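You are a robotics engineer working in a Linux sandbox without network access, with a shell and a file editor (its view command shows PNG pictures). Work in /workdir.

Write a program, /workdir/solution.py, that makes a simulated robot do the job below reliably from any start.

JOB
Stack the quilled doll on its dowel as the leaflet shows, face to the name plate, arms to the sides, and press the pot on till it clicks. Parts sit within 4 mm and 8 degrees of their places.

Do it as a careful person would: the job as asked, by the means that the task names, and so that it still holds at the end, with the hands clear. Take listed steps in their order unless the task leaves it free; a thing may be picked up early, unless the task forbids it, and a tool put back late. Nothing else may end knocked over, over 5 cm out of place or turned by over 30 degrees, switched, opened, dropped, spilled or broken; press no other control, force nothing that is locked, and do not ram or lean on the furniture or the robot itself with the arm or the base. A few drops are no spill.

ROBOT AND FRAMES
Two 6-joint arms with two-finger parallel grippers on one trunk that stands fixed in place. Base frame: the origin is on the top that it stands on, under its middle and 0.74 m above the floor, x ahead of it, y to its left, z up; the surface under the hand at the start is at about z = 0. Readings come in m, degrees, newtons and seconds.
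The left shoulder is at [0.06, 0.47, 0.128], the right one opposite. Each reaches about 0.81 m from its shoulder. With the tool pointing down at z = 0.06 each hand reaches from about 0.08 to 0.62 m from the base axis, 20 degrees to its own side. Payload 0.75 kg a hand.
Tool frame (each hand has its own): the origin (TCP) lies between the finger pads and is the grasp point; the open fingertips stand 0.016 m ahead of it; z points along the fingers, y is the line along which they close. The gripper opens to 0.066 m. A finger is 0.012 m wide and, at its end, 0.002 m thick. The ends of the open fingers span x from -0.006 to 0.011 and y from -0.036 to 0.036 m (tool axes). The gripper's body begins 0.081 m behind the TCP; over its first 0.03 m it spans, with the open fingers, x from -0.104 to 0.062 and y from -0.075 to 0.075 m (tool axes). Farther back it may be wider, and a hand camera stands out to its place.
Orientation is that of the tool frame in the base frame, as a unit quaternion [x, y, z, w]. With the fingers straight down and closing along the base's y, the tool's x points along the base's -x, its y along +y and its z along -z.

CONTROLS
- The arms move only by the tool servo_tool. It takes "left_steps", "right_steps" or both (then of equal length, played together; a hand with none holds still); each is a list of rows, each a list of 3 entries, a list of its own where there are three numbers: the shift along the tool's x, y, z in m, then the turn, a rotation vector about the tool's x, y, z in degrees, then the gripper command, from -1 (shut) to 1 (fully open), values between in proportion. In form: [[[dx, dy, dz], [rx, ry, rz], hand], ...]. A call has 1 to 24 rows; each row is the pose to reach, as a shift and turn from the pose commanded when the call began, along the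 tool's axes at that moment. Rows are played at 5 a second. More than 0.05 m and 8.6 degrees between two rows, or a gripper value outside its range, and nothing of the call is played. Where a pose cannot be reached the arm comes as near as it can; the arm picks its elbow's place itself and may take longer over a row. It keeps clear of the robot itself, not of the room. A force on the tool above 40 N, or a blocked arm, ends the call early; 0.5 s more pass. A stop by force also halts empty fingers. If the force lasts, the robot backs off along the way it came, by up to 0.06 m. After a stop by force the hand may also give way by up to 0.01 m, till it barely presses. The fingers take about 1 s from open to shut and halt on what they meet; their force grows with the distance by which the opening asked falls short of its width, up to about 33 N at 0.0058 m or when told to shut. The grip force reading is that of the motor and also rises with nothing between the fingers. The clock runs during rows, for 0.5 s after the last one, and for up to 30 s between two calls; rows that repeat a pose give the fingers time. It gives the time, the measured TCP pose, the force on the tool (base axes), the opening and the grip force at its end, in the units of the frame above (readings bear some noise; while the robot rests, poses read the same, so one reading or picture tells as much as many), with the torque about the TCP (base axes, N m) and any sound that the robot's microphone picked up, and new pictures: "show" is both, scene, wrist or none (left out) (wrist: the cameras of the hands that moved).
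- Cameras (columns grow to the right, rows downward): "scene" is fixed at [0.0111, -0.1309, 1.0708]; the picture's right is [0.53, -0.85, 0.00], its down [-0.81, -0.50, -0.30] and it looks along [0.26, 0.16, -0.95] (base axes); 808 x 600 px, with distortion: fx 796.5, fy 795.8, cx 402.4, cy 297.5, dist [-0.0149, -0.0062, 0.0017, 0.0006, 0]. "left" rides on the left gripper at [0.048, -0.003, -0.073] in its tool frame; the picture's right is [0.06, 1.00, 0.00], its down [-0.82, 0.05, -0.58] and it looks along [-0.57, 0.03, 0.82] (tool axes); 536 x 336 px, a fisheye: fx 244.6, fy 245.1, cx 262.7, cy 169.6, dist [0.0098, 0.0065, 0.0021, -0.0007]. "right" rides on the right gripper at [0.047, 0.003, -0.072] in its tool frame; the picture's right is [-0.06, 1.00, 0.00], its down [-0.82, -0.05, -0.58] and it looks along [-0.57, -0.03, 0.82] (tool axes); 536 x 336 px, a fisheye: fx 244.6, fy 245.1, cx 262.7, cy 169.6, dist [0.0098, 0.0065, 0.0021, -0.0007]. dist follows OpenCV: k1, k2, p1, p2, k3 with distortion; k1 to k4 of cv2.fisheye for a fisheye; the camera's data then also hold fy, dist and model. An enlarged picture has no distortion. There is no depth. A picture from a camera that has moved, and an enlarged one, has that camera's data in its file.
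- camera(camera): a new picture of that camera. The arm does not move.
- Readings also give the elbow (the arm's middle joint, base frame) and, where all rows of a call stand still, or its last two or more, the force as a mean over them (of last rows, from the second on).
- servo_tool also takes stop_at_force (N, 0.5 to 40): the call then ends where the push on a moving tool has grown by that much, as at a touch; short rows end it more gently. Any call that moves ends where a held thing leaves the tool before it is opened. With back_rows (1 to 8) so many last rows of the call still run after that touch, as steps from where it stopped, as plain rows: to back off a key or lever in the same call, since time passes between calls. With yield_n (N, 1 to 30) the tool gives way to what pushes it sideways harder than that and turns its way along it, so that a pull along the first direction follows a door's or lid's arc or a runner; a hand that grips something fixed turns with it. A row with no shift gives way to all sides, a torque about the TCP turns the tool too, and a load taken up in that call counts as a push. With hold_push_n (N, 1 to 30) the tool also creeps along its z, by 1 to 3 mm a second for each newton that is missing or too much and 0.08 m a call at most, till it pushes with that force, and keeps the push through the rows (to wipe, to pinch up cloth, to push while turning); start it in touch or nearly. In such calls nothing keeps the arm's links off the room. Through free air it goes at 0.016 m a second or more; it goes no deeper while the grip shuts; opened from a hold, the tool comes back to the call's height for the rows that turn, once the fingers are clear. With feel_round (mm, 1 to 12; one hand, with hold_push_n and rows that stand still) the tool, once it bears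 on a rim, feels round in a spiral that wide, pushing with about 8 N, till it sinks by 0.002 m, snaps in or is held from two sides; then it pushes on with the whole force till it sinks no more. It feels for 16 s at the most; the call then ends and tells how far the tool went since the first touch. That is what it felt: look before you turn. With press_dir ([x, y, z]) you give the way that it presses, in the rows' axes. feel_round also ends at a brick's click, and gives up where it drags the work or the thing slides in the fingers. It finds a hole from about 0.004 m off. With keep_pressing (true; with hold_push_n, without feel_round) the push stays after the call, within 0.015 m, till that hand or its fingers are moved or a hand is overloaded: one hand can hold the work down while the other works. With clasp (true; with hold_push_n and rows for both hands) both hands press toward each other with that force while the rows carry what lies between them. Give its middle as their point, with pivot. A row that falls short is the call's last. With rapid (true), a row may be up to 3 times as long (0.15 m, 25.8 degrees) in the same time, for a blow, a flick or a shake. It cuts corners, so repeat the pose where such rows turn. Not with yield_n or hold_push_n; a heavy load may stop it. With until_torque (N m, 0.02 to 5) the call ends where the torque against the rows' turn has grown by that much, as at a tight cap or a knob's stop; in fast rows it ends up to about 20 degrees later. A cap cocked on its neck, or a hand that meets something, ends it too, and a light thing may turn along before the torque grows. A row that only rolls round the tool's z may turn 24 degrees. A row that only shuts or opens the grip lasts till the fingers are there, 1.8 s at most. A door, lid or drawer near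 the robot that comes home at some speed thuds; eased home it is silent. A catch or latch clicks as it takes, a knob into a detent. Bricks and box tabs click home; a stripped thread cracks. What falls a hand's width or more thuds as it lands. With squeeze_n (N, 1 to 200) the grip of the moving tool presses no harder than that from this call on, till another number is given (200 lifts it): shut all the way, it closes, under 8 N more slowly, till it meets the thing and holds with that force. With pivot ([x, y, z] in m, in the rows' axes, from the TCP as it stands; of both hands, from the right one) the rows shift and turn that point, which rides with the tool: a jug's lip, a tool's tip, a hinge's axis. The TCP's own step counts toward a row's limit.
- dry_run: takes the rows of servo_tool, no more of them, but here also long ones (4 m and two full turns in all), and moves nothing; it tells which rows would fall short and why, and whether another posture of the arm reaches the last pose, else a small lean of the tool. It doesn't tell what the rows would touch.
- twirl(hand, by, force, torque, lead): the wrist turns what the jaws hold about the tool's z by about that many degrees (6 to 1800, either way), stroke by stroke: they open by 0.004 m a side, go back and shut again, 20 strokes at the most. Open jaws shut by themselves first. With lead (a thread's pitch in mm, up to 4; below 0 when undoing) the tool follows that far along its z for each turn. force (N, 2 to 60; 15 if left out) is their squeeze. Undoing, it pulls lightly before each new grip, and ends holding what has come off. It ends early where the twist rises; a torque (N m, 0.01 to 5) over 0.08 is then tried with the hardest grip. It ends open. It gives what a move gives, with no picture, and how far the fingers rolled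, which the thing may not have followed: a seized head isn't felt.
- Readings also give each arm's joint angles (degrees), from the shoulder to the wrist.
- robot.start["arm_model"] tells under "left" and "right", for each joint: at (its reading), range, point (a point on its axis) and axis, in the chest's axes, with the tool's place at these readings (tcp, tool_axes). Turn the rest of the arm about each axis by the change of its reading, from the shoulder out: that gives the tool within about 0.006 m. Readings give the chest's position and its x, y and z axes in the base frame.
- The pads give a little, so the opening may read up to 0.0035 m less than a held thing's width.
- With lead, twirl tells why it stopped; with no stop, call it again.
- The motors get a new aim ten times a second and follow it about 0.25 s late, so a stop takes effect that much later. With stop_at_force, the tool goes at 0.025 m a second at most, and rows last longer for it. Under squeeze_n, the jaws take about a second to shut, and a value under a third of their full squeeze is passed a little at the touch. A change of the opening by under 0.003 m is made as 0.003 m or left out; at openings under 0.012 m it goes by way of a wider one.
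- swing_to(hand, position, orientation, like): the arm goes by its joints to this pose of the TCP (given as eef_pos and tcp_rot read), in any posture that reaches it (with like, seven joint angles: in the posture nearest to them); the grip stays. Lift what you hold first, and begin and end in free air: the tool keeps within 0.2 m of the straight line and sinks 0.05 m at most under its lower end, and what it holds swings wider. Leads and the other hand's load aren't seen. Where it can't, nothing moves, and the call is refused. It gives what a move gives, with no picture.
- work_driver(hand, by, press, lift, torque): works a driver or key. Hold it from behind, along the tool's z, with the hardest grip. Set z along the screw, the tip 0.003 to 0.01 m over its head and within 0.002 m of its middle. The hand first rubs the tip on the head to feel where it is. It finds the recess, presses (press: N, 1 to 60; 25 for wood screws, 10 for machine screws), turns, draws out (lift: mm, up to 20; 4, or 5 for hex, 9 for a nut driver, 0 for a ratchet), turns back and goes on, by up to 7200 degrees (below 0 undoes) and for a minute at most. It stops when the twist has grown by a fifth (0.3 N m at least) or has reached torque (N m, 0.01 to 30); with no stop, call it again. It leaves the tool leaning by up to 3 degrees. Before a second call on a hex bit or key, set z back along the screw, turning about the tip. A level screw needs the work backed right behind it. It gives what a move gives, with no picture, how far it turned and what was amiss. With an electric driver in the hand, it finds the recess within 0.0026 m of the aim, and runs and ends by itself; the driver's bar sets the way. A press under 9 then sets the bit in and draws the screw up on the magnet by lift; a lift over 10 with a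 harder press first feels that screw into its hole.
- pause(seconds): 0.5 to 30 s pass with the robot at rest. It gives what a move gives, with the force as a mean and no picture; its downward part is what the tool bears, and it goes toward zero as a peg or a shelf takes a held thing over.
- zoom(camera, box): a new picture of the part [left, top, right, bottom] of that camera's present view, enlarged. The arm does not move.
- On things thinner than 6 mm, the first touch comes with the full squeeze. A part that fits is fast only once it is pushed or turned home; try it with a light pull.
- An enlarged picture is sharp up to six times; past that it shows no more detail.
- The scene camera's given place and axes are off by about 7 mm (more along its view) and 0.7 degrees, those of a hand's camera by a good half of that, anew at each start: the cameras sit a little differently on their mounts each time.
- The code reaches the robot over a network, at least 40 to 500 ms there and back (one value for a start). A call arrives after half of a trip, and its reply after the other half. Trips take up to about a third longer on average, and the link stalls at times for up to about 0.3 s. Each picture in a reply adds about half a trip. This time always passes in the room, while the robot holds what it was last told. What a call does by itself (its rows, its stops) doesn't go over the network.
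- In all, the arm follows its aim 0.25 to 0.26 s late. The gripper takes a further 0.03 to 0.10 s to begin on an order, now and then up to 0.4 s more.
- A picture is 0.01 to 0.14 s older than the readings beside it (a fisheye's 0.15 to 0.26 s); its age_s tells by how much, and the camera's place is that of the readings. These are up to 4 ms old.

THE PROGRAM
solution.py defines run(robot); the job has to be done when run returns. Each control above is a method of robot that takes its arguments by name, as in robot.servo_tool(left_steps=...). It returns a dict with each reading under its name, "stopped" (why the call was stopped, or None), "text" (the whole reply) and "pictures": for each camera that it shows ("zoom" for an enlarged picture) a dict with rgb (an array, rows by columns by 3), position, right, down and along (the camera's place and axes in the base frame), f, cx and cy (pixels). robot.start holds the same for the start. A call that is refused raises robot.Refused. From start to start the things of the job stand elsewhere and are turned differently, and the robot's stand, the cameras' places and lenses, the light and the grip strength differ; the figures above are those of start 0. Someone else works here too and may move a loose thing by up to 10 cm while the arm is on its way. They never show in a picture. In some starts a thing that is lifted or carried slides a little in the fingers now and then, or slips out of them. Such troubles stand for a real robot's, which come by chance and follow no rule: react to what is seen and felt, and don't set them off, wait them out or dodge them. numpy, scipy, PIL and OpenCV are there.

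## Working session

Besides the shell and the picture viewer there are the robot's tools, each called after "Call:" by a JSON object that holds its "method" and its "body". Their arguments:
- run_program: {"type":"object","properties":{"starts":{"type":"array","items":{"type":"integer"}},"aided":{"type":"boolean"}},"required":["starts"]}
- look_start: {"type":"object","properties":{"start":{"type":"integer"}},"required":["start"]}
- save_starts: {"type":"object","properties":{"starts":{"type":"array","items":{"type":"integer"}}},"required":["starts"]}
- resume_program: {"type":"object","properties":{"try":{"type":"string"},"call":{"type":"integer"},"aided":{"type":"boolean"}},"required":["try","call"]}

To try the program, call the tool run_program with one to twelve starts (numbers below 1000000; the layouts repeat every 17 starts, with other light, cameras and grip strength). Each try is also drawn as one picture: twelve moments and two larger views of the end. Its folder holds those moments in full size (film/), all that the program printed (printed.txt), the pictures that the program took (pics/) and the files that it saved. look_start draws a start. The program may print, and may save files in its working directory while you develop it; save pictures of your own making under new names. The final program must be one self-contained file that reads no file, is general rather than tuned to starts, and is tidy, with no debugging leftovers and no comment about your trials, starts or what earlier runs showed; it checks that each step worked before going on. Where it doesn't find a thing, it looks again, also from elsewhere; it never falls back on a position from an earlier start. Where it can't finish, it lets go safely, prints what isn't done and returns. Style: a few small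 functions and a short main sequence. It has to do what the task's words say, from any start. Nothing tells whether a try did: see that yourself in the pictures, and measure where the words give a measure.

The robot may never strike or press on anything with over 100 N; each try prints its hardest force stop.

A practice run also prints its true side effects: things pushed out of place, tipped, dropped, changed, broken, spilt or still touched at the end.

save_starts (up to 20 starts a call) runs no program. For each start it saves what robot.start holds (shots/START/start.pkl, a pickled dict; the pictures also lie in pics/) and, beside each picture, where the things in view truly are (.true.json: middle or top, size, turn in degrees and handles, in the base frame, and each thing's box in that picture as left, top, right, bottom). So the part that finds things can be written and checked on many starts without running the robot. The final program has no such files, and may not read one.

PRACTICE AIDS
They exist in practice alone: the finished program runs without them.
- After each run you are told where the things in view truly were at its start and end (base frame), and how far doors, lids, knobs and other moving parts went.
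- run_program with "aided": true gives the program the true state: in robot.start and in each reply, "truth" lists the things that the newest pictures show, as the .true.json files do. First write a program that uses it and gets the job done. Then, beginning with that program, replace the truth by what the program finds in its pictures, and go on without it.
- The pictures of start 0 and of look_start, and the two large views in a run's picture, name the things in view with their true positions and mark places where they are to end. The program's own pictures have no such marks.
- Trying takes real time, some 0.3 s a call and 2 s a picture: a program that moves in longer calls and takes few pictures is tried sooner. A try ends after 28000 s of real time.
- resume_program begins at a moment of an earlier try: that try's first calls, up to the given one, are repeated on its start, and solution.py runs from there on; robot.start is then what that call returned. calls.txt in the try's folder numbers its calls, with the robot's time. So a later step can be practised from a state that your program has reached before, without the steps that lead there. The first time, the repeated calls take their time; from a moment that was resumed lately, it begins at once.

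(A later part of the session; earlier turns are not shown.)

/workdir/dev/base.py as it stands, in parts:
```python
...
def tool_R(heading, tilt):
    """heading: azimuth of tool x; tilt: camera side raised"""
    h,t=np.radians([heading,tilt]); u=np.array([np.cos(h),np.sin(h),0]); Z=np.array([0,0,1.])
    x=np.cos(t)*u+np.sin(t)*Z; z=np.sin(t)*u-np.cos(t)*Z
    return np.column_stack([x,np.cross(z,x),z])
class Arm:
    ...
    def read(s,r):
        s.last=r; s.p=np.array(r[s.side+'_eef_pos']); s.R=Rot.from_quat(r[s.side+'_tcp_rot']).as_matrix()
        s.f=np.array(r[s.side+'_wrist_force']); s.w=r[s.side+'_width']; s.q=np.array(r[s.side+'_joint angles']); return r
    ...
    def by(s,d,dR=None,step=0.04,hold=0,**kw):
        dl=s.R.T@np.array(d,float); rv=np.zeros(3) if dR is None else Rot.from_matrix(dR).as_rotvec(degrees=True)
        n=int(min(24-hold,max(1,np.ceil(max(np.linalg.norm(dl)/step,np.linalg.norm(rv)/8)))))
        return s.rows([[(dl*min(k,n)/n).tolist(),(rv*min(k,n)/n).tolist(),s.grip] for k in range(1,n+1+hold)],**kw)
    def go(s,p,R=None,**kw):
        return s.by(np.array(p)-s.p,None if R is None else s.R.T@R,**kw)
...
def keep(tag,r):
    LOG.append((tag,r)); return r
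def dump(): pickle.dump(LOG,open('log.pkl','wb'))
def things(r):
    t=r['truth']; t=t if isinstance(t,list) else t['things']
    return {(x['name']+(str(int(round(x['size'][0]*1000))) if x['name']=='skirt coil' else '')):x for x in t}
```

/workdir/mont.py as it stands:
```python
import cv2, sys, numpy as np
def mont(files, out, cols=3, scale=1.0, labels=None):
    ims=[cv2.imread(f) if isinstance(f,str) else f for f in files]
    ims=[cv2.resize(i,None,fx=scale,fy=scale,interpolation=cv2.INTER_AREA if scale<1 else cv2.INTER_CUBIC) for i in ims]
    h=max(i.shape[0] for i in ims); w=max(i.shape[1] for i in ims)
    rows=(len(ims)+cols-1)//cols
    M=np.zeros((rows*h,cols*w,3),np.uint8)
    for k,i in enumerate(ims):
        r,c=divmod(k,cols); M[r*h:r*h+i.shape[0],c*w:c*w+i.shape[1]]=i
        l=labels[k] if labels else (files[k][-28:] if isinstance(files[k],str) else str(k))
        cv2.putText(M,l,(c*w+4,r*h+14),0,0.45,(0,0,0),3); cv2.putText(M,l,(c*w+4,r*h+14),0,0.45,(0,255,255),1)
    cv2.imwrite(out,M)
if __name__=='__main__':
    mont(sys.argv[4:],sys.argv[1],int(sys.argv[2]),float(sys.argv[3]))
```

View /workdir/v/a.png

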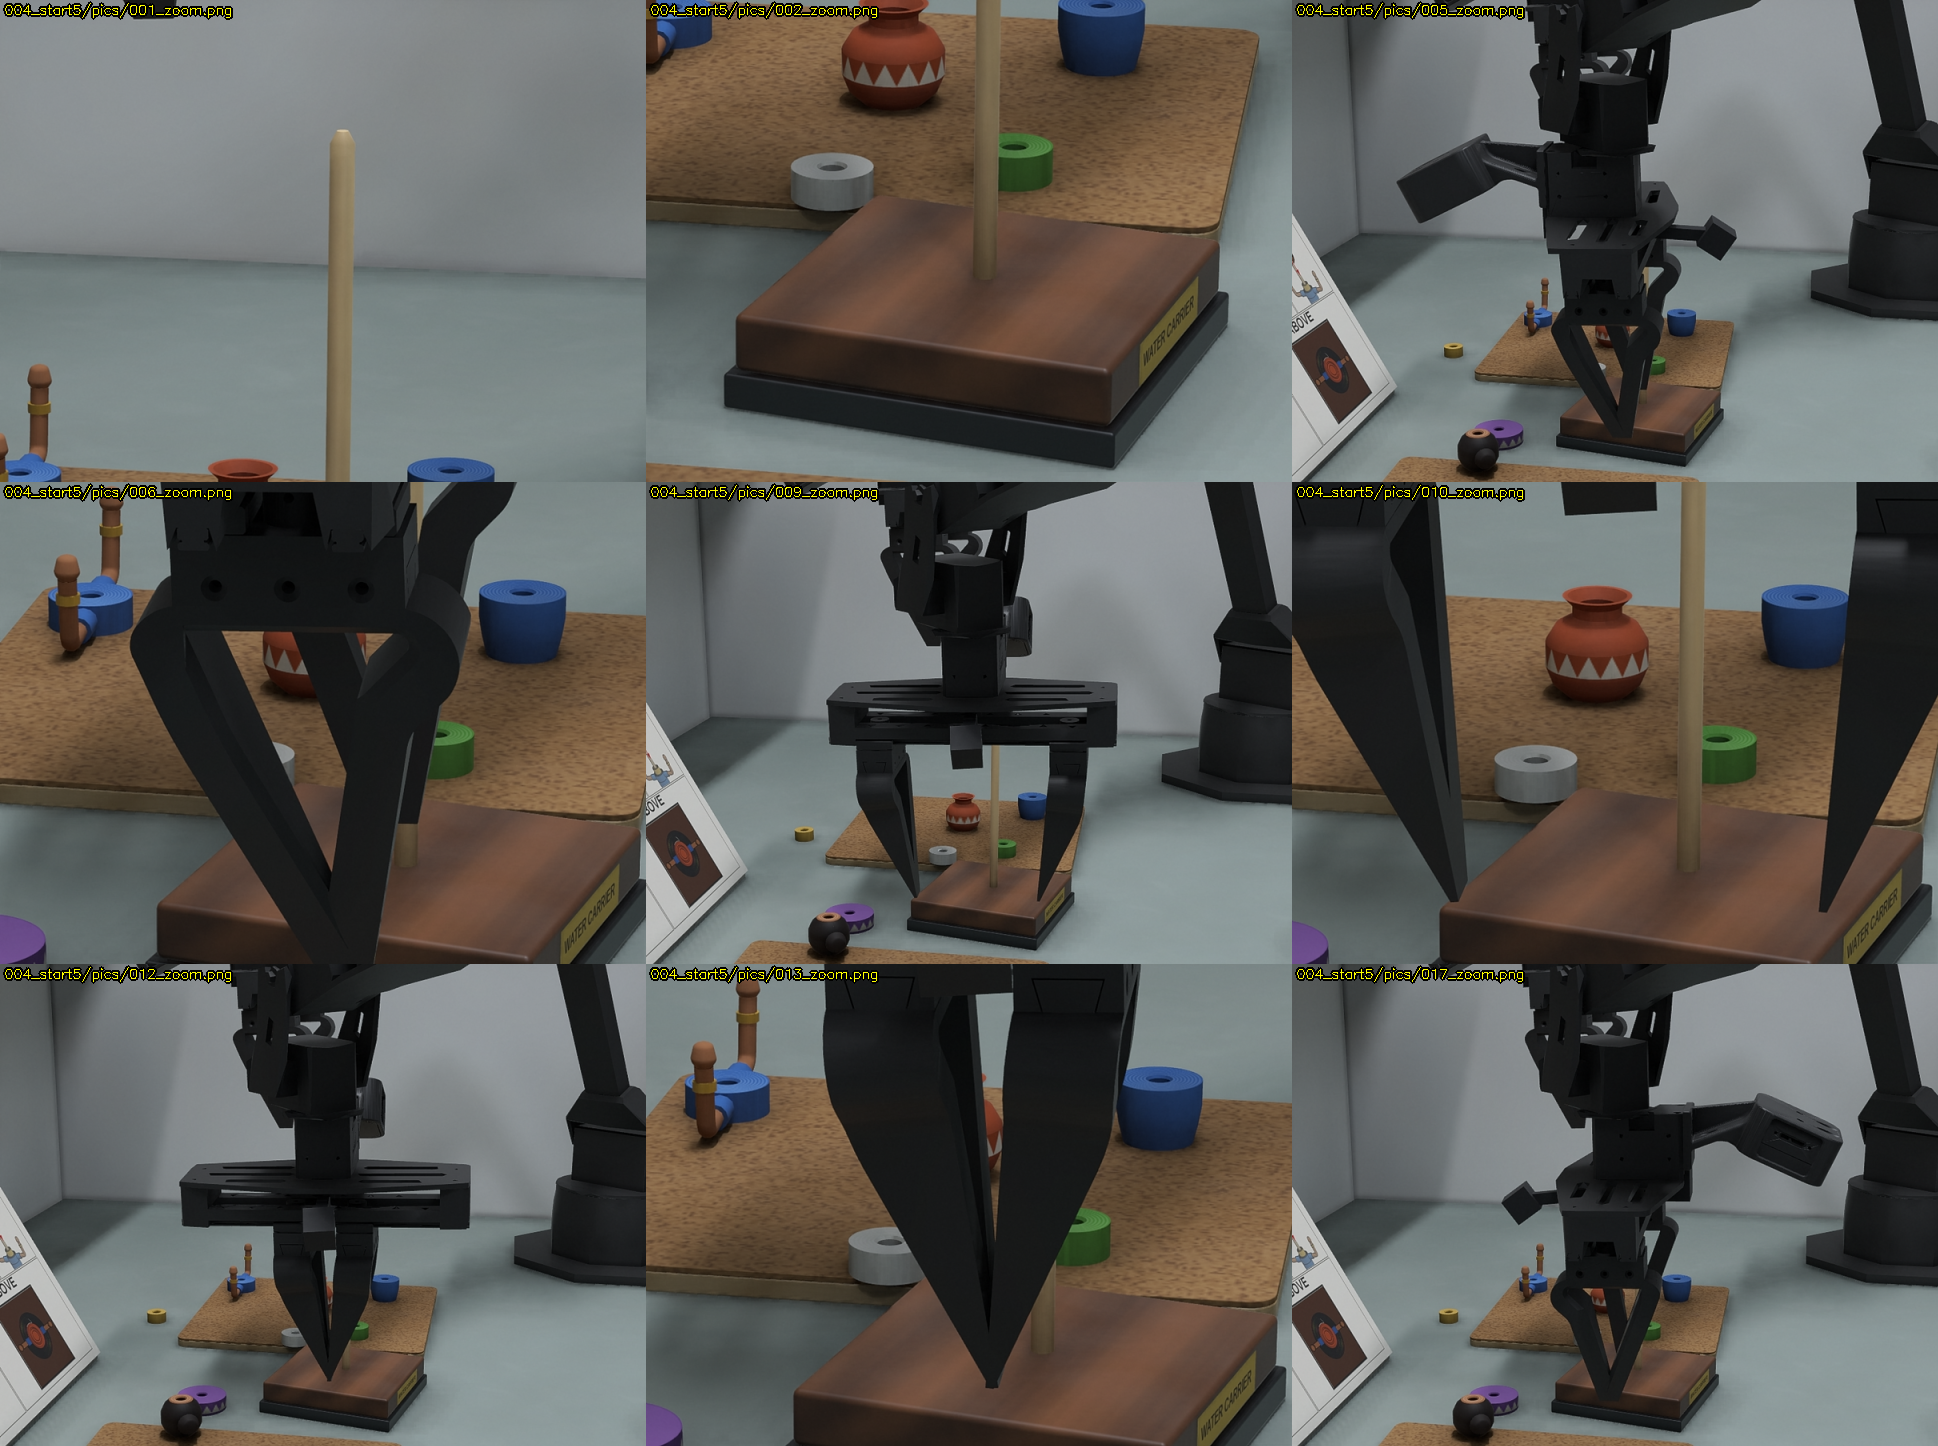

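View /workdir/v/b.png

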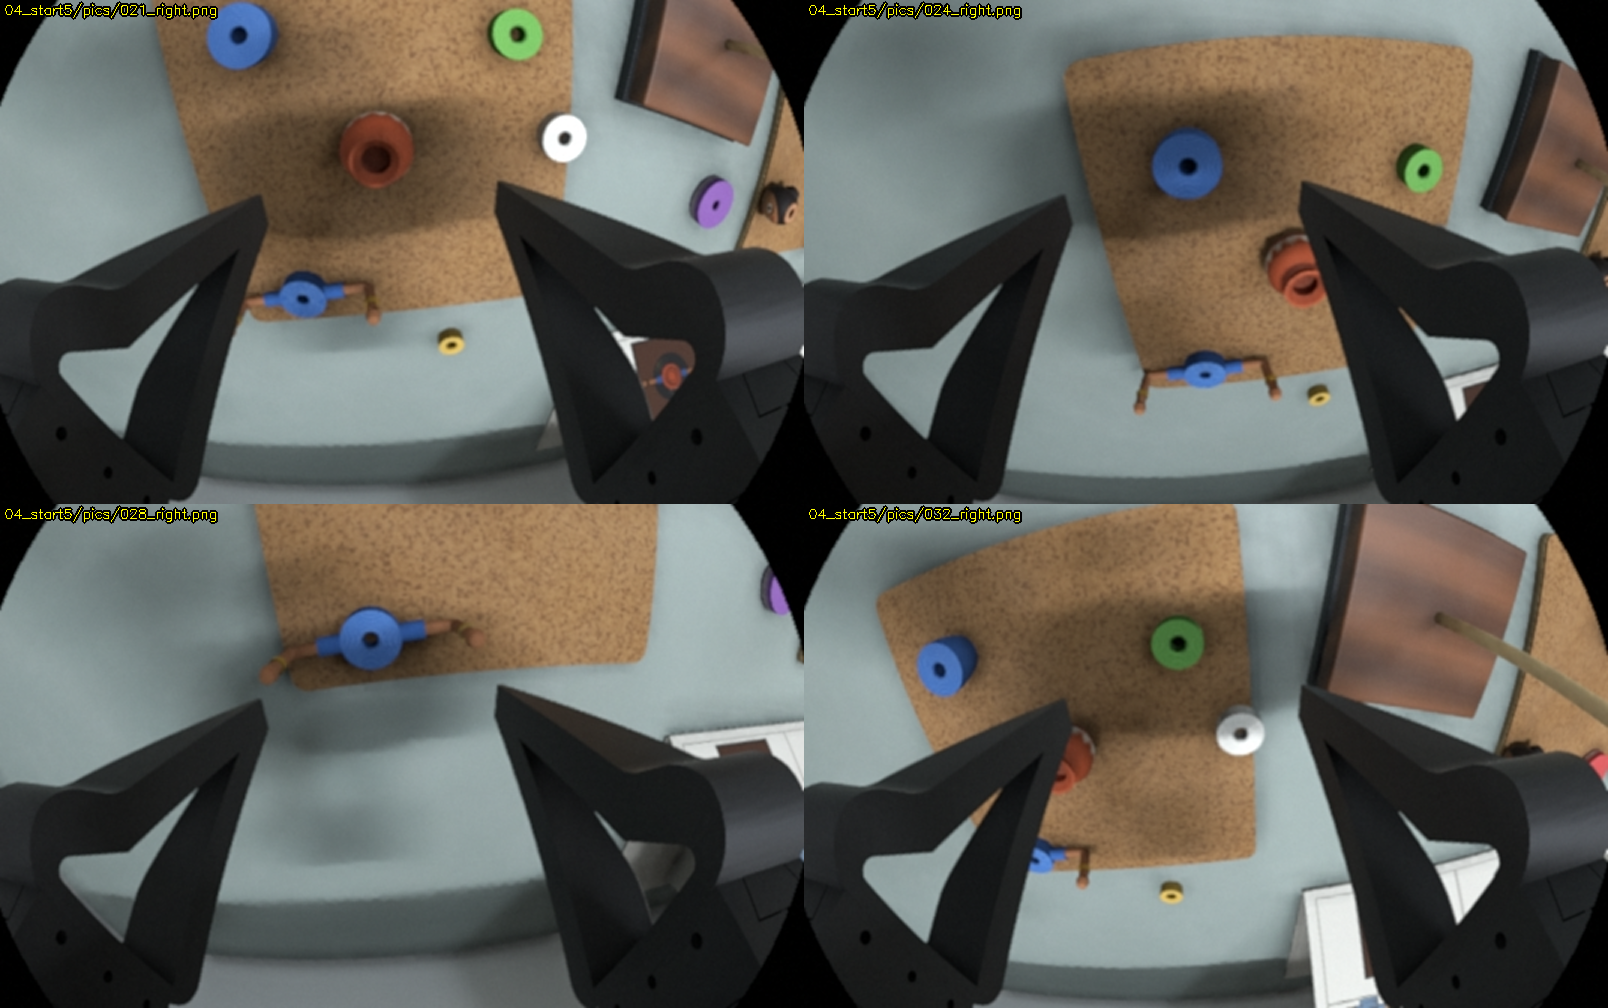

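```bash
cd /workdir; cat >> dev/base.py <<'E'
SH={'left':np.array([0.06,0.47,0.128]),'right':np.array([0.06,-0.47,0.128])}
GP=np.array([0.002,0,0.011])
def log(*a):
    with open('log.txt','a') as f: print(*a,file=f)
def heading_of(R): return np.degrees(np.arctan2(R[0,1],-R[1,1]))
def travel(A,p,h0,h1,t0,t1):
    p0=A.p.copy(); n=int(max(abs(h1-h0)/40,abs(t1-t0)/30,0))+1
    for k in range(1,n+1):
        R=tool_R(h0+(h1-h0)*k/n,t0+(t1-t0)*k/n); A.go(p0+(np.array(p)-p0)*k/n,R)
def put(A,g,R,n=2,**kw):
    for i in range(n): A.go(np.array(g)-R@GP,R,**kw)
def zoom(A,tag,z,c=(268,168)):
    w,h=268/z,168/z
    r=A.robot.zoom(camera=A.side,box=[int(c[0]-w),int(c[1]-h),int(c[0]+w),int(c[1]+h)]); r['state']={k:v for k,v in A.last.items() if k not in('pictures','truth')}; return keep(tag,r)
def snap(A,tag):
    r=A.robot.camera(camera=A.side); r['state']={k:v for k,v in A.last.items() if k not in('pictures','truth')}; return keep(tag,r)
E
cat > dev/e2.py <<'E'
def run(robot):
    L,R=Arm(robot,'left'),Arm(robot,'right'); T=things(robot.start); keep('start',robot.start)
    L.go([0.22,0.3,0.25])
    travel(R,[0.3,-0.25,0.25],180,100,0,29)
    st=np.array(T['doll stand']['centre'])
    put(R,[st[0],st[1],0.215],tool_R(100,29))
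    log(R.p,R.q)
    snap(R,'st'); zoom(R,'st',2); zoom(R,'st',6)
    for ax in range(3):
        for sg in (1,-1,-1,1):
            out=[]
            for k in range(5):
                d=np.zeros(3); d[ax]=sg*0.0015; p=R.p.copy(); R.by(d); out.append(np.round((R.p-p)*1000,1).tolist())
                if k in(1,4): zoom(R,'step',2.5)
            log(ax,sg,out,R.f)
    for n in ['doll head','water pot','bodice coil','pair of arms','belt coil','necklace coil','head pad coil']:
        c=np.array(T[n]['centre']); put(R,[c[0],c[1],0.23],tool_R(110,29),1); put(R,c+[0,0,0.045],tool_R(110,29)); snap(R,n); zoom(R,n,3.5); log(n,c,R.p,R.q)
        put(R,c+[0,0,0.035]+0.02*tool_R(110,0)[:,0],tool_R(110,-25)); zoom(R,n,3.5)
        put(R,[c[0],c[1],0.23],tool_R(110,0),1)
    dump()
E
cat dev/base.py dev/e2.py > solution.py
```

```text
(no output)
```

Call:
{"method": "run_program", "body": {"starts": [13], "aided": true}}

```text
start 13: the program ran to its end; ended at 175 s after 156 calls; force stops 0; side effects: none; picture: runs/005_start13/film.png
truly, at the start (base frame, m): doll stand middle [0.264, -0.066, 0.09], turned -82.0 degrees; skirt coil middle [0.192, 0.282, 0.005], turned -4.0 degrees; skirt coil middle [0.225, 0.062, 0.013], turned -90.0 degrees; skirt coil middle [0.324, 0.261, 0.005], turned 151.0 degrees; skirt coil middle [0.077, 0.1, 0.005], turned -131.0 degrees; skirt coil middle [0.285, 0.175, 0.013], turned 71.0 degrees; skirt coil middle [0.226, 0.179, 0.013], turned 35.0 degrees; belt coil middle [0.256, -0.182, 0.013], turned -150.0 degrees; bodice coil middle [0.282, -0.419, 0.01], turned -161.0 degrees; pair of arms middle [0.389, -0.257, 0.026], turned -176.0 degrees; necklace coil middle [0.192, -0.428, 0.005], turned -31.0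 degrees; doll head middle [0.352, -0.313, 0.021], turned -169.0 degrees; head pad coil middle [0.335, -0.199, 0.013], turned 166.0 degrees; water pot middle [0.29, -0.26, 0.024], turned -90.0 degrees; board of skirt coils middle [0.29, 0.11, 0.004], turned -90.0 degrees; doll leaflet middle [0.537, 0.037, 0.133], turned -89.0 degrees
truly, at the end (base frame, m): doll stand middle [0.264, -0.066, 0.09], turned -82.0 degrees; skirt coil middle [0.192, 0.282, 0.005], turned -4.0 degrees; skirt coil middle [0.225, 0.062, 0.013], turned -90.0 degrees; skirt coil middle [0.324, 0.261, 0.005], turned 151.0 degrees; skirt coil middle [0.077, 0.1, 0.005], turned -131.0 degrees; skirt coil middle [0.285, 0.175, 0.013], turned 71.0 degrees; skirt coil middle [0.226, 0.179, 0.013], turned 35.0 degrees; belt coil middle [0.256, -0.182, 0.013], turned -150.0 degrees; bodice coil middle [0.282, -0.419, 0.01], turned -161.0 degrees; pair of arms middle [0.389, -0.257, 0.026], turned -176.0 degrees; necklace coil middle [0.192, -0.428, 0.005], turned -31.0 degrees; doll head middle [0.352, -0.313, 0.021], turned -169.0 degrees; head pad coil middle [0.335, -0.199, 0.013], turned 166.0 degrees; water pot middle [0.29, -0.26, 0.024], turned -90.0 degrees; board of doll parts middle [0.29, -0.26, 0.004], turned -90.0 degrees; board of skirt coils middle [0.29, 0.11, 0.004], turned -90.0 degrees
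```

```bash
cd /workdir; cat runs/005_start13/log.txt; python3 - <<'E'
import pickle,numpy as np
from mont import mont
L=pickle.load(open('runs/005_start13/log.pkl','rb'))
def pic(r): return list(r['pictures'].values())[0]
st=[r for t,r in L if t=='st']
for r in st: print(r['text'],{k:(v if k!='rgb' else v.shape) for k,v in pic(r).items()})
ims=[pic(r)['rgb'][:,:,::-1].copy() for t,r in L if t=='st' or (t not in('start','step') and 'zoom' in r['pictures'])]
mont(ims,'v/a.png',3,1)
E
```

```text
[ 0.2673 -0.0725  0.224 ] [ 53.6   3.3   0.   91.5  22.2  65.9 128.2]
0 1 [[0.2, 0.7, 0.4], [0.2, 0.3, -0.4], [0.0, 0.1, 0.2], [1.1, 0.5, -0.5], [2.0, -0.1, 0.4]] [-7.1 -7.9 -4.5]
0 -1 [[0.2, 0.2, 0.3], [0.1, 0.0, 0.1], [0.0, 0.0, 0.1], [-0.7, 0.6, -0.2], [-1.8, 0.7, -0.7]] [6.9 7.9 3.7]
0 -1 [[-0.7, 0.1, -0.7], [-0.6, -0.1, -1.3], [-1.8, 0.4, 0.7], [-0.9, -0.2, -0.5], [-2.3, 0.0, -0.2]] [7.8 9.3 3.6]
0 1 [[-0.3, -0.1, -0.1], [-0.1, -0.1, 0.0], [-0.2, -0.3, 0.1], [0.5, -0.6, 0.1], [0.8, -0.4, 0.6]] [-4.7 -5.1 -4.6]
1 1 [[0.8, 0.6, 1.4], [0.6, 1.4, 1.0], [0.3, 0.4, 0.4], [1.1, 1.4, -0.3], [0.9, 1.5, -0.1]] [-5.8 -8.9 -5.6]
1 -1 [[0.1, 0.2, 0.2], [0.0, 0.0, 0.0], [-0.3, -0.6, -1.1], [-0.1, -0.3, -0.5], [-0.2, -0.8, -1.5]] [ 6.7 10.1  4.1]
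1 -1 [[-0.6, -1.5, -0.1], [0.1, -1.8, 0.4], [0.4, -1.7, 0.2], [0.0, -1.5, -0.6], [-0.2, -1.1, 0.3]] [5.1 9.9 3.2]
1 1 [[-0.1, -0.3, 0.0], [0.0, 0.0, 0.1], [0.1, 0.1, 0.2], [0.0, 0.4, 1.2], [0.6, 0.9, 1.7]] [-5.6 -9.1 -5. ]
2 1 [[-0.1, 0.1, 0.7], [0.2, 0.0, 1.3], [-0.2, 0.4, 1.3], [0.2, 0.3, 1.6], [-0.1, -0.1, 0.2]] [-4.8 -7.2 -4.7]
2 -1 [[0.1, 0.3, 1.7], [0.7, 0.7, 0.2], [0.2, 0.3, 0.0], [0.6, 0.6, -0.5], [-0.2, -0.1, -1.9]] [1.8 3.8 4.3]
2 -1 [[-0.2, -0.2, -1.7], [0.3, 0.5, -0.1], [0.2, 0.2, -1.6], [-0.3, -0.2, -1.7], [-0.2, -0.2, -2.7]] [1.1 3.  4.6]
2 1 [[-0.1, 0.0, -0.4], [-0.5, -0.5, -0.4], [-0.6, -0.6, 0.0], [-0.5, -0.5, -0.1], [-0.1, 0.1, 1.3]] [-4.6 -7.2 -4.8]
doll head [ 0.352 -0.313  0.021] [ 0.355  -0.3193  0.0738] [ 10.3   5.5   0.  119.6  32.1  64.2  63.4]
water pot [ 0.29  -0.26   0.024] [ 0.2925 -0.2653  0.0775] [ 22.9  -2.3   0.  128.9  35.7  57.2  72.1]
bodice coil [ 0.282 -0.419  0.01 ] [ 0.2843 -0.4246  0.0623] [-10.1  -4.8   0.  135.4  27.1  67.6  45.4]
pair of arms [ 0.389 -0.257  0.026] [ 0.3898 -0.2614  0.0794] [ 17.7  12.8   0.  108.   32.8  64.7  71.6]
belt coil [ 0.256 -0.182  0.013] [ 0.257  -0.1876  0.0667] [ 39.7   0.7   0.  127.6  38.2  47.8  84.1]
necklace coil [ 0.192 -0.428  0.005] [ 0.195  -0.4336  0.1014] [-18.7 -27.2   0.  146.6  23.3  80.9  43.1]
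head pad coil [ 0.335 -0.199  0.013] [ 0.3355 -0.2036  0.0658] [ 29.4  10.    0.  115.3  36.   55.5  77.9]
taken {'position': array([ 0.2683, -0.0661,  0.3111]), 'right': array([ 0.9929,  0.1162, -0.0256]), 'down': array([ 0.1184, -0.9867,  0.1115]), 'along': array([-0.0124, -0.1138, -0.9934]), 'f': 244.6, 'cx': 262.7, 'cy': 169.6, 'fy': 245.1, 'dist': array([ 0.0098,  0.0065,  0.0021, -0.0007]), 'model': 'fisheye', 'age_s': 0.233, 'rgb': (336, 536, 3)}
1.72 times; it has an f, cx and cy of its own {'position': array([ 0.2683, -0.0661,  0.3112]), 'right': array([ 0.9928,  0.1164, -0.0254]), 'down': array([ 0.1185, -0.9867,  0.1113]), 'along': array([-0.0122, -0.1136, -0.9934]), 'f': 421.2, 'cx': 254.8, 'cy': 271.3, 'age_s': 0.249, 'rgb': (536, 536, 3)}
5.93 times; it has an f, cx and cy of its own {'position': array([ 0.2682, -0.066 ,  0.3113]), 'right': array([ 0.9928,  0.1168, -0.0252]), 'down': array([ 0.119 , -0.9867,  0.1114]), 'along': array([-0.0119, -0.1136, -0.9934]), 'f': 1450.4, 'cx': 238.4, 'cy': 277.6, 'age_s': 0.245, 'rgb': (536, 536, 3)}
```

View /workdir/v/a.png

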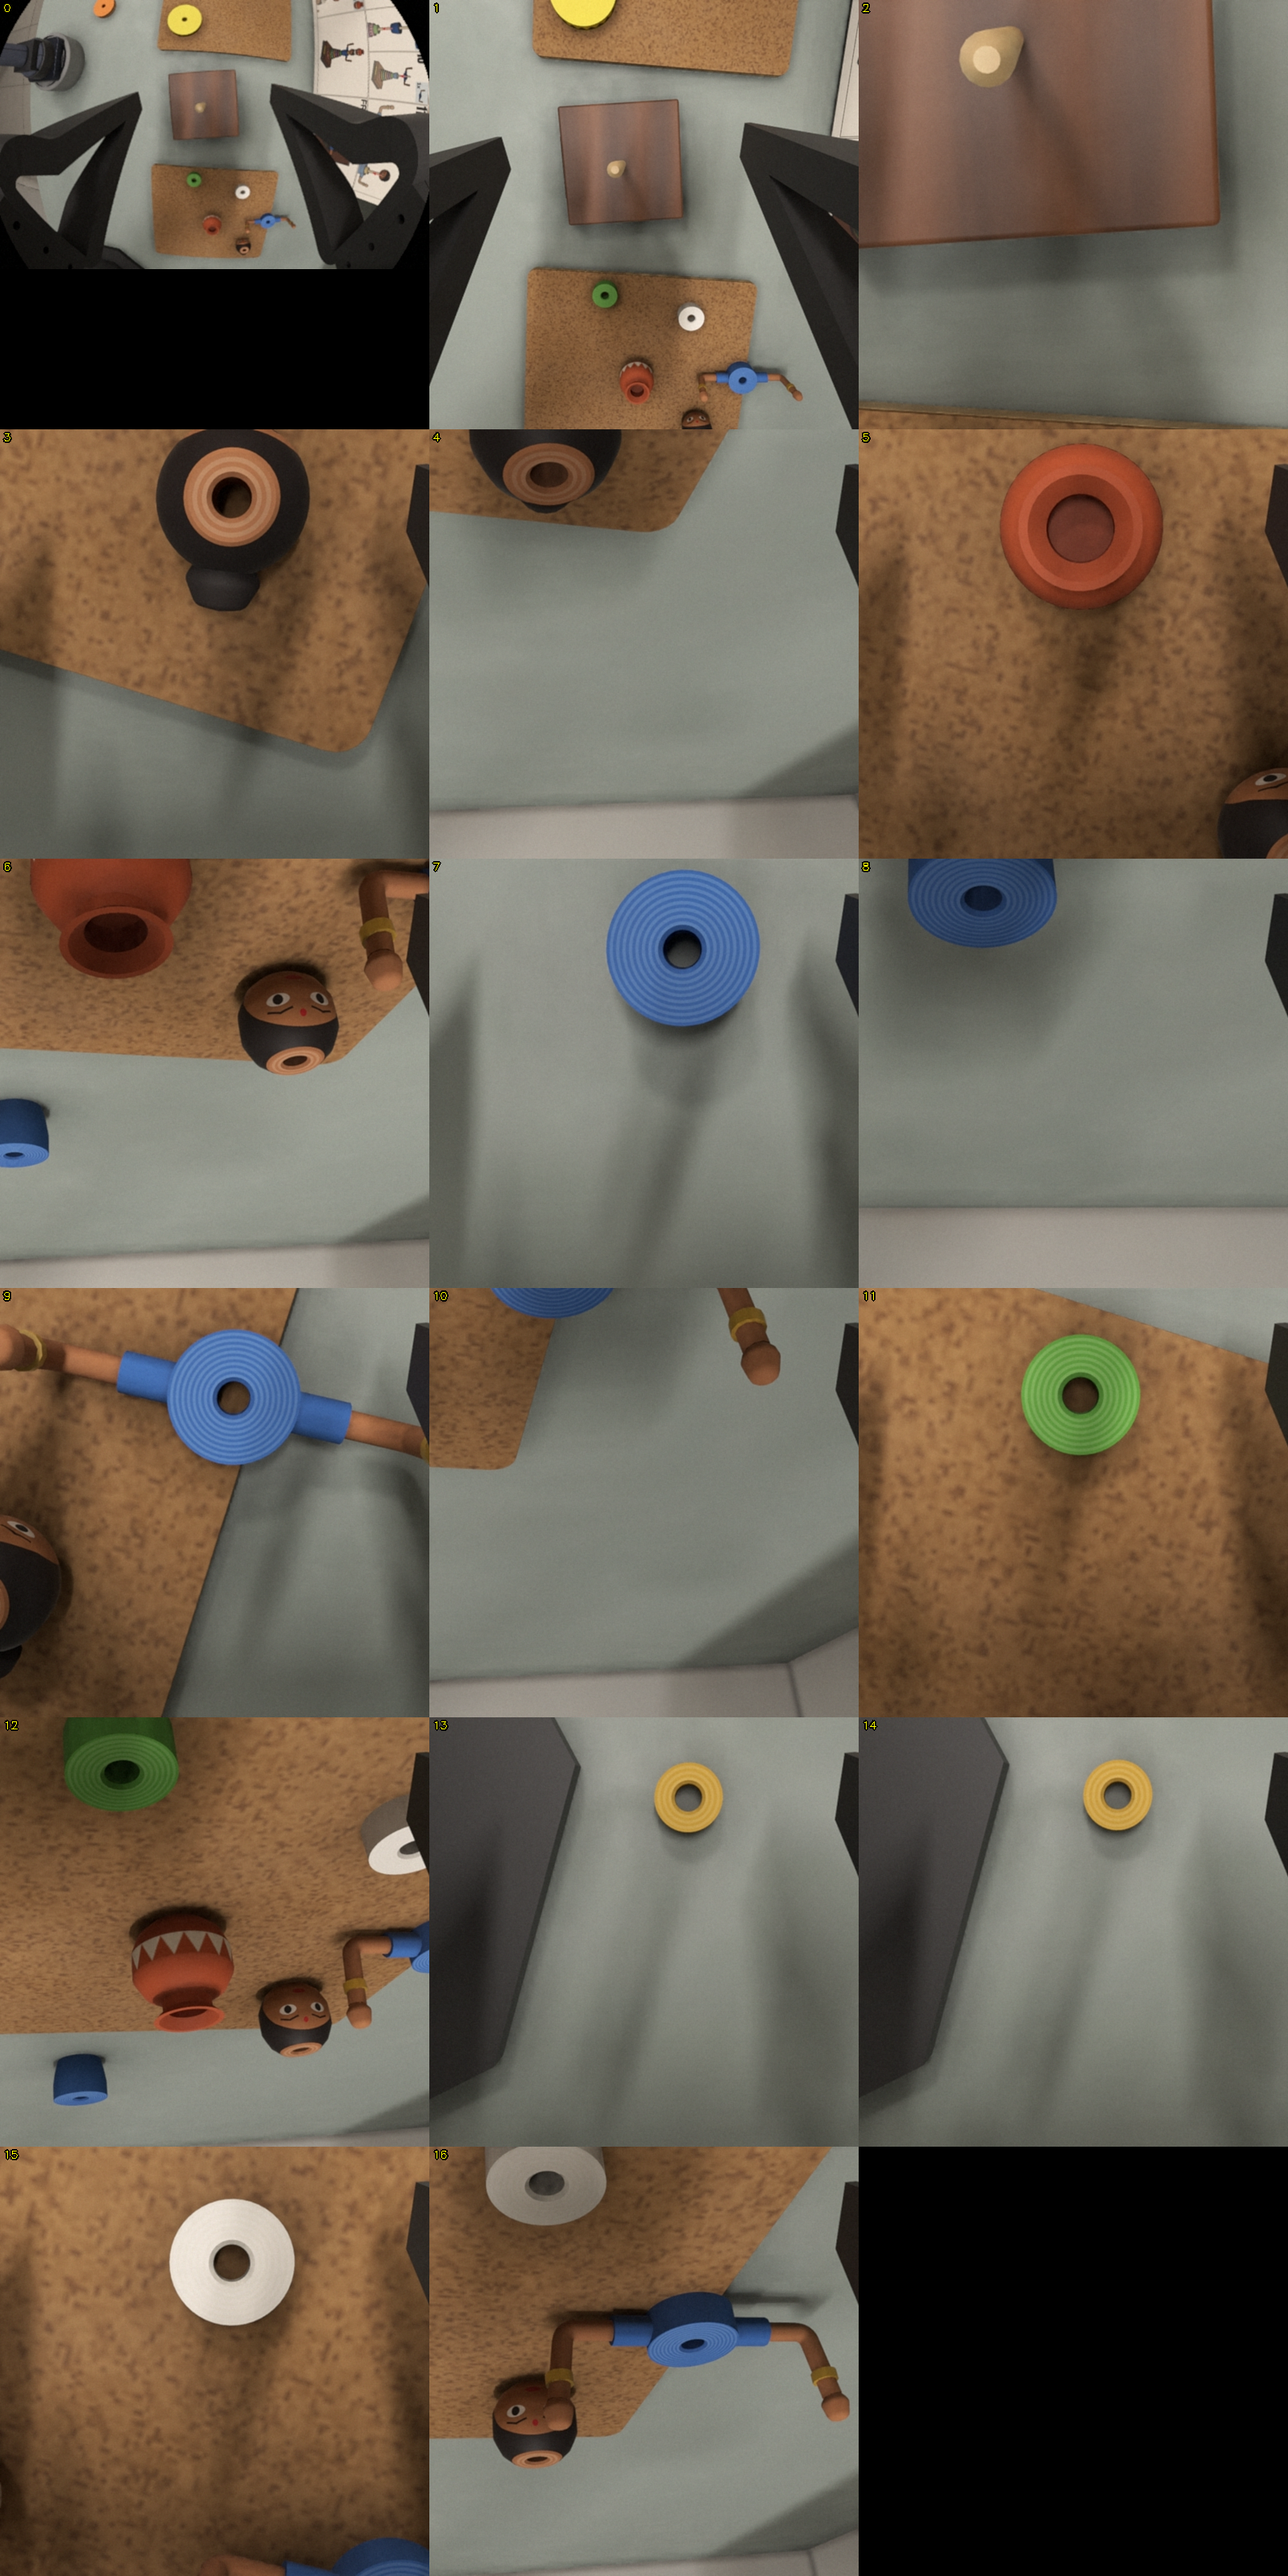

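```bash
cd /workdir
python3 - <<'E'
import json,cv2,numpy as np,collections
D=collections.defaultdict(list)
for s in range(17):
  for c in ['scene','left','right']:
    im=cv2.imread(f'shots/{s}/pics/000_{c}.png')[:,:,::-1].astype(np.float32)
    px=im.reshape(-1,3); m=(px[:,1]>px[:,0]*1.015)&(px.max(1)<px.min(1)*1.35)&(px[:,1]>70)
    tb=np.median(px[m],0)
    D['table'].append(np.r_[np.log(tb[0]/tb[1]),np.log(tb[2]/tb[1]),tb[1]])
    hsv=cv2.cvtColor((im/tb*[0.56,0.62,0.59]).astype(np.float32),cv2.COLOR_RGB2HSV)
    for t in json.load(open(f'shots/{s}/pics/000_{c}.true.json'))['things']:
        if 'box' not in t or t['tilt']>30: continue
        l,tp,r,b=t['box']; 
        if r-l<12 or b-tp<12 or l<2 or tp<2: continue
        w,h=r-l,b-tp
        p=hsv[tp+h//5:b-h//5,l+w//5:r-w//5].reshape(-1,3)
        p=p[p[:,2]>=np.percentile(p[:,2],50)]; p[:,0]=(p[:,0]+20)%360-20
        D[t['name']+str(t['size'][0])].append(np.median(p,0))
np.set_printoptions(precision=2,suppress=True,linewidth=170)
for k,v in D.items(): print(k.ljust(24),len(v),*np.percentile(v,[3,15,50,85,97],axis=0).T)
E
python3 - <<'E'
import cv2,numpy as np
from mont import mont
a=cv2.imread('/workdir/runs/004_start5/pics/010_zoom.png')[110:300,290:720]
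b=cv2.imread('/workdir/runs/004_start5/pics/006_zoom.png')[0:230,40:200]
c=cv2.imread('/workdir/runs/004_start5/pics/001_zoom.png')[140:230,390:470]
M=np.zeros((230,670,3),np.uint8); M[:190,:430]=a; M[:,430:590]=b; M[:90,590:]=c
cv2.imwrite('/workdir/v/a.png',cv2.resize(M,None,fx=2.5,fy=2.5,interpolation=cv2.INTER_CUBIC))
E
cat runs/004_start5/pics/010_zoom.json
```

```text
table                    51 [-0.1  -0.08 -0.06 -0.02 -0.02] [-0.12 -0.09 -0.05  0.    0.03] [113.5 127.  146.  168.  188.5]
doll stand0.1            20 [ 22.96  23.55  32.26 144.48 149.65] [0.1  0.13 0.34 0.42 0.48] [0.47 0.49 0.54 0.57 0.66]
skirt coil0.056          38 [0.5  0.84 1.28 1.58 2.66] [0.53 0.56 0.59 0.6  0.62] [0.54 0.56 0.69 0.82 0.85]
skirt coil0.051          24 [54.5  55.73 57.73 65.76 68.58] [0.42 0.52 0.63 0.65 0.66] [0.64 0.76 0.89 0.98 1.05]
skirt coil0.046          41 [161.22 163.76 164.97 165.82 166.15] [0.52 0.56 0.58 0.59 0.6 ] [0.52 0.62 0.7  0.78 0.83]
skirt coil0.041          29 [ 0.   26.19 28.01 29.45 31.21] [0.   0.62 0.66 0.7  0.72] [0.   0.6  0.84 0.93 1.08]
skirt coil0.036          36 [267.27 268.72 271.37 272.43 279.26] [0.3  0.39 0.41 0.42 0.43] [0.38 0.48 0.67 0.76 0.86]
skirt coil0.031          35 [316.95 320.8  323.56 325.9  331.1 ] [0.22 0.25 0.27 0.29 0.31] [0.64 0.73 0.81 0.95 1.05]
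belt coil0.022           23 [ 81.66 101.45 102.95 105.03 106.41] [0.42 0.45 0.47 0.48 0.5 ] [0.6  0.62 0.71 0.74 0.82]
pair of arms0.09         43 [145.85 159.48 213.91 215.72 217.  ] [0.11 0.12 0.5  0.56 0.57] [0.47 0.51 0.62 0.73 0.78]
necklace coil0.017       21 [39.07 44.43 45.79 46.99 50.6 ] [0.47 0.49 0.52 0.55 0.61] [0.6  0.66 0.78 0.91 1.29]
head pad coil0.023       40 [ 60.6   87.41 116.37 138.26 160.29] [0.03 0.04 0.05 0.06 0.07] [0.6  0.71 0.83 1.   1.07]
water pot0.031           39 [14.53 15.05 15.66 16.31 17.03] [0.64 0.65 0.67 0.69 0.71] [0.49 0.52 0.61 0.69 0.76]
board of skirt coils0.19 19 [31.92 32.8  33.73 34.4  35.72] [0.45 0.47 0.47 0.49 0.49] [0.52 0.56 0.6  0.63 0.65]
board of doll parts0.19  11 [31.19 32.01 33.16 34.2  34.64] [0.46 0.47 0.48 0.49 0.49] [0.5  0.53 0.56 0.62 0.67]
doll head0.028           32 [24.52 26.17 27.29 28.69 42.49] [0.07 0.34 0.39 0.42 0.43] [0.17 0.26 0.44 0.58 0.64]
bodice coil0.027         37 [212.64 213.89 215.34 216.19 217.05] [0.51 0.54 0.56 0.58 0.6 ] [0.49 0.56 0.73 0.83 0.89]
doll leaflet0.42         28 [ 57.69  70.34  81.19  95.23 127.77] [0.05 0.06 0.06 0.07 0.12] [0.21 0.38 0.75 0.85 1.01]
{"position": [0.1806, 0.8186, 0.3429], "right": [-0.9874, -0.1581, 0.0], "down": [-0.0435, 0.2719, -0.9613], "along": [0.152, -0.9492, -0.2754], "f": 4472.3, "cx": 337.5, "cy": 112.7, "age_s": 0.079}
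```

View /workdir/v/a.png

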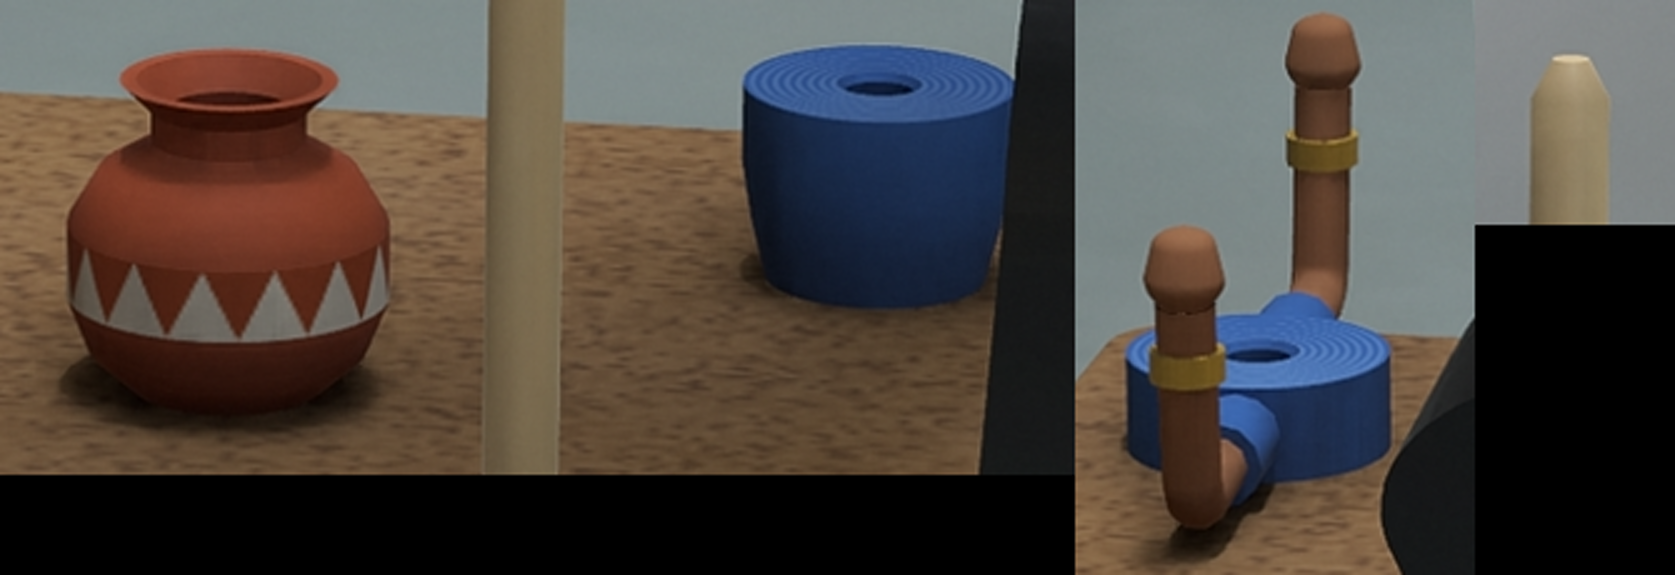

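```bash
cd /workdir; cat > dev/fit0.py <<'E'
import numpy as np, cv2
from scipy.spatial.transform import Rotation as Rot
np.set_printoptions(precision=3,suppress=True,linewidth=170)
def unit(v): return v/np.linalg.norm(v,axis=-1,keepdims=True)
class View:
    def __init__(s,pic):
        s.rgb=cv2.GaussianBlur(pic['rgb'].astype(np.float32),(0,0),0.8); s.raw=pic['rgb']
        s.pos=np.array(pic['position']); s.R=Rot.from_matrix(np.column_stack([pic['right'],pic['down'],pic['along']])).as_matrix()
        s.f=pic['f']; s.c=np.array([pic['cx'],pic['cy']])
    def project(s,P):
        q=(P-s.pos)@s.R; return q[...,:2]/q[...,2:]*s.f+s.c
def sample(img,uv):
    return cv2.remap(img,uv[...,0].astype(np.float32),uv[...,1].astype(np.float32),cv2.INTER_LINEAR,borderMode=cv2.BORDER_CONSTANT,borderValue=(np.nan,)*4)
def edges(v,uv,n,k):
    o=np.arange(-k-1,k+2.)
    S=sample(v.rgb,uv[:,None]+n[:,None]*o[None,:,None])
    G=np.nan_to_num(np.linalg.norm(S[:,2:]-S[:,:-2],axis=2))
    i=np.clip(np.argmax(G,1),1,2*k-1); a=np.arange(len(i))
    l,m,r=G[a,i-1],G[a,i],G[a,i+1]
    return i-k+np.clip(0.5*(l-r)/np.minimum(l-2*m+r,-1e-6),-1,1),m
E
cat > dev/e3.py <<'E'
def run(robot):
    A={s:Arm(robot,s) for s in SH}; T=things(robot.start); keep('start',robot.start)
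    st=np.array(T['doll stand']['centre']); rng=np.random.default_rng(1)
    A['left'].go([0.25,0.36,0.25]); A['right'].go([0.25,-0.36,0.25])
    for side,sg in (('right',1),('left',-1)):
        a=A[side]; h,t=180,0
        h1=100 if sg>0 else 260
        travel(a,[0.3,-0.25*sg,0.25],h,h1,0,25); h,t=h1,25
        for i in range(16):
            h1=180-sg*rng.uniform(55,105); t1=rng.uniform(15,40)
            g=np.array([st[0],st[1],0.2])+rng.uniform([-.05,-.05,0],[.05,.05,.07])-[0,0.02*sg,0]
            travel(a,g-tool_R(h1,t1)@GP,h,h1,t,t1); h,t=h1,t1
            a.read(robot.pause(seconds=0.6))
            zoom(a,side,1.5,(268,150))
        for d in ([0.02,0,0],[-0.02,0,0],[-0.02,0,0],[0.02,0,0],[0,0.02,0],[0,-0.02,0],[0,-0.02,0],[0,0.02,0],[0,0,0.03],[0,0,0.03],[0,0,-0.03],[0,0,-0.03]):
            a.by(d); a.read(robot.pause(seconds=0.6)); zoom(a,side,1.5,(268,150))
        a.go([0.25,-0.3*sg,0.25])
    dump()
E
cat dev/base.py dev/e3.py > solution.py
```

```text
(no output)
```

Call:
{"method": "run_program", "body": {"starts": [13,7], "aided": true}}

```text
start 13: the program ran to its end; ended at 214 s after 178 calls; force stops 0; side effects: none; picture: runs/006_start13/film.png
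truly, at the start (base frame, m): doll stand middle [0.264, -0.066, 0.09], turned -82.0 degrees; skirt coil middle [0.192, 0.282, 0.005], turned -4.0 degrees; skirt coil middle [0.225, 0.062, 0.013], turned -90.0 degrees; skirt coil middle [0.324, 0.261, 0.005], turned 151.0 degrees; skirt coil middle [0.077, 0.1, 0.005], turned -131.0 degrees; skirt coil middle [0.285, 0.175, 0.013], turned 71.0 degrees; skirt coil middle [0.226, 0.179, 0.013], turned 35.0 degrees; belt coil middle [0.256, -0.182, 0.013], turned -150.0 degrees; bodice coil middle [0.282, -0.419, 0.01], turned -161.0 degrees; pair of arms middle [0.389, -0.257, 0.026], turned -176.0 degrees; necklace coil middle [0.192, -0.428, 0.005], turned -31.0 degrees; doll head middle [0.352, -0.313, 0.021], turned -169.0 degrees; head pad coil middle [0.335, -0.199, 0.013], turned 166.0 degrees; water pot middle [0.29, -0.26, 0.024], turned -90.0 degrees; board of skirt coils middle [0.29, 0.11, 0.004], turned -90.0 degrees; doll leaflet middle [0.537, 0.037, 0.133], turned -89.0 degrees
truly, at the end (base frame, m): doll stand middle [0.264, -0.066, 0.09], turned -82.0 degrees; skirt coil middle [0.192, 0.282, 0.005], turned -4.0 degrees; skirt coil middle [0.225, 0.062, 0.013], turned -90.0 degrees; skirt coil middle [0.324, 0.261, 0.005], turned 151.0 degrees; skirt coil middle [0.077, 0.1, 0.005], turned -131.0 degrees; skirt coil middle [0.285, 0.175, 0.013], turned 71.0 degrees; skirt coil middle [0.226, 0.179, 0.013], turned 35.0 degrees; belt coil middle [0.256, -0.182, 0.013], turned -150.0 degrees; bodice coil middle [0.282, -0.419, 0.01], turned -161.0 degrees; pair of arms middle [0.389, -0.257, 0.026], turned -176.0 degrees; necklace coil middle [0.192, -0.428, 0.005], turned -31.0 degrees; doll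 head middle [0.352, -0.313, 0.021], turned -169.0 degrees; head pad coil middle [0.335, -0.199, 0.013], turned 166.0 degrees; water pot middle [0.29, -0.26, 0.024], turned -90.0 degrees; board of doll parts middle [0.29, -0.26, 0.004], turned -90.0 degrees; board of skirt coils middle [0.29, 0.11, 0.004], turned -90.0 degrees

start 7: the program ran to its end; ended at 149 s after 178 calls; force stops 0; side effects: none; picture: runs/006_start7/film.png
truly, at the start (base frame, m): doll stand middle [0.25, -0.025, 0.09], turned -90.0 degrees; skirt coil middle [0.365, 0.128, 0.013], turned -176.0 degrees; skirt coil middle [0.28, 0.07, 0.013], turned 95.0 degrees; skirt coil middle [0.235, 0.207, 0.013], turned 6.0 degrees; skirt coil middle [0.126, 0.168, 0.005], turned 170.0 degrees; skirt coil middle [0.38, 0.022, 0.005], turned 23.0 degrees; skirt coil middle [0.169, 0.243, 0.005], turned 167.0 degrees; belt coil middle [0.189, -0.104, 0.005], turned 87.0 degrees; bodice coil middle [0.37, -0.1, 0.018], turned 10.0 degrees; pair of arms middle [0.461, -0.131, 0.018], turned -159.0 degrees; necklace coil middle [0.272, -0.364, 0.005], turned -144.0 degrees; doll head middle [0.401, -0.365, 0.013], turned -58.0 degrees; head pad coil middle [0.426, -0.236, 0.008], turned 175.0 degrees; water pot middle [0.309, -0.195, 0.024], turned -89.0 degrees; board of skirt coils middle [0.29, 0.16, 0.004], turned -90.0 degrees; board of doll parts middle [0.309, -0.195, 0.004], turned -89.0 degrees
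truly, at the end (base frame, m): doll stand middle [0.25, -0.025, 0.09], turned -90.0 degrees; skirt coil middle [0.365, 0.128, 0.013], turned -176.0 degrees; skirt coil middle [0.28, 0.07, 0.013], turned 95.0 degrees; skirt coil middle [0.235, 0.207, 0.013], turned 6.0 degrees; skirt coil middle [0.126, 0.168, 0.005], turned 170.0 degrees; skirt coil middle [0.38, 0.022, 0.005], turned 23.0 degrees; skirt coil middle [0.169, 0.243, 0.005], turned 167.0 degrees; belt coil middle [0.189, -0.104, 0.005], turned 87.0 degrees; bodice coil middle [0.37, -0.1, 0.018], turned 10.0 degrees; pair of arms middle [0.461, -0.131, 0.018], turned -159.0 degrees; necklace coil middle [0.272, -0.364, 0.005], turned -144.0 degrees; doll head middle [0.401, -0.365, 0.013], turned -58.0 degrees; head pad coil middle [0.426, -0.236, 0.008], turned 175.0 degrees; water pot middle [0.309, -0.195, 0.024], turned -89.0 degrees; board of doll parts middle [0.309, -0.195, 0.004], turned -89.0 degrees; board of skirt coils middle [0.29, 0.16, 0.004], turned -90.0 degrees
```

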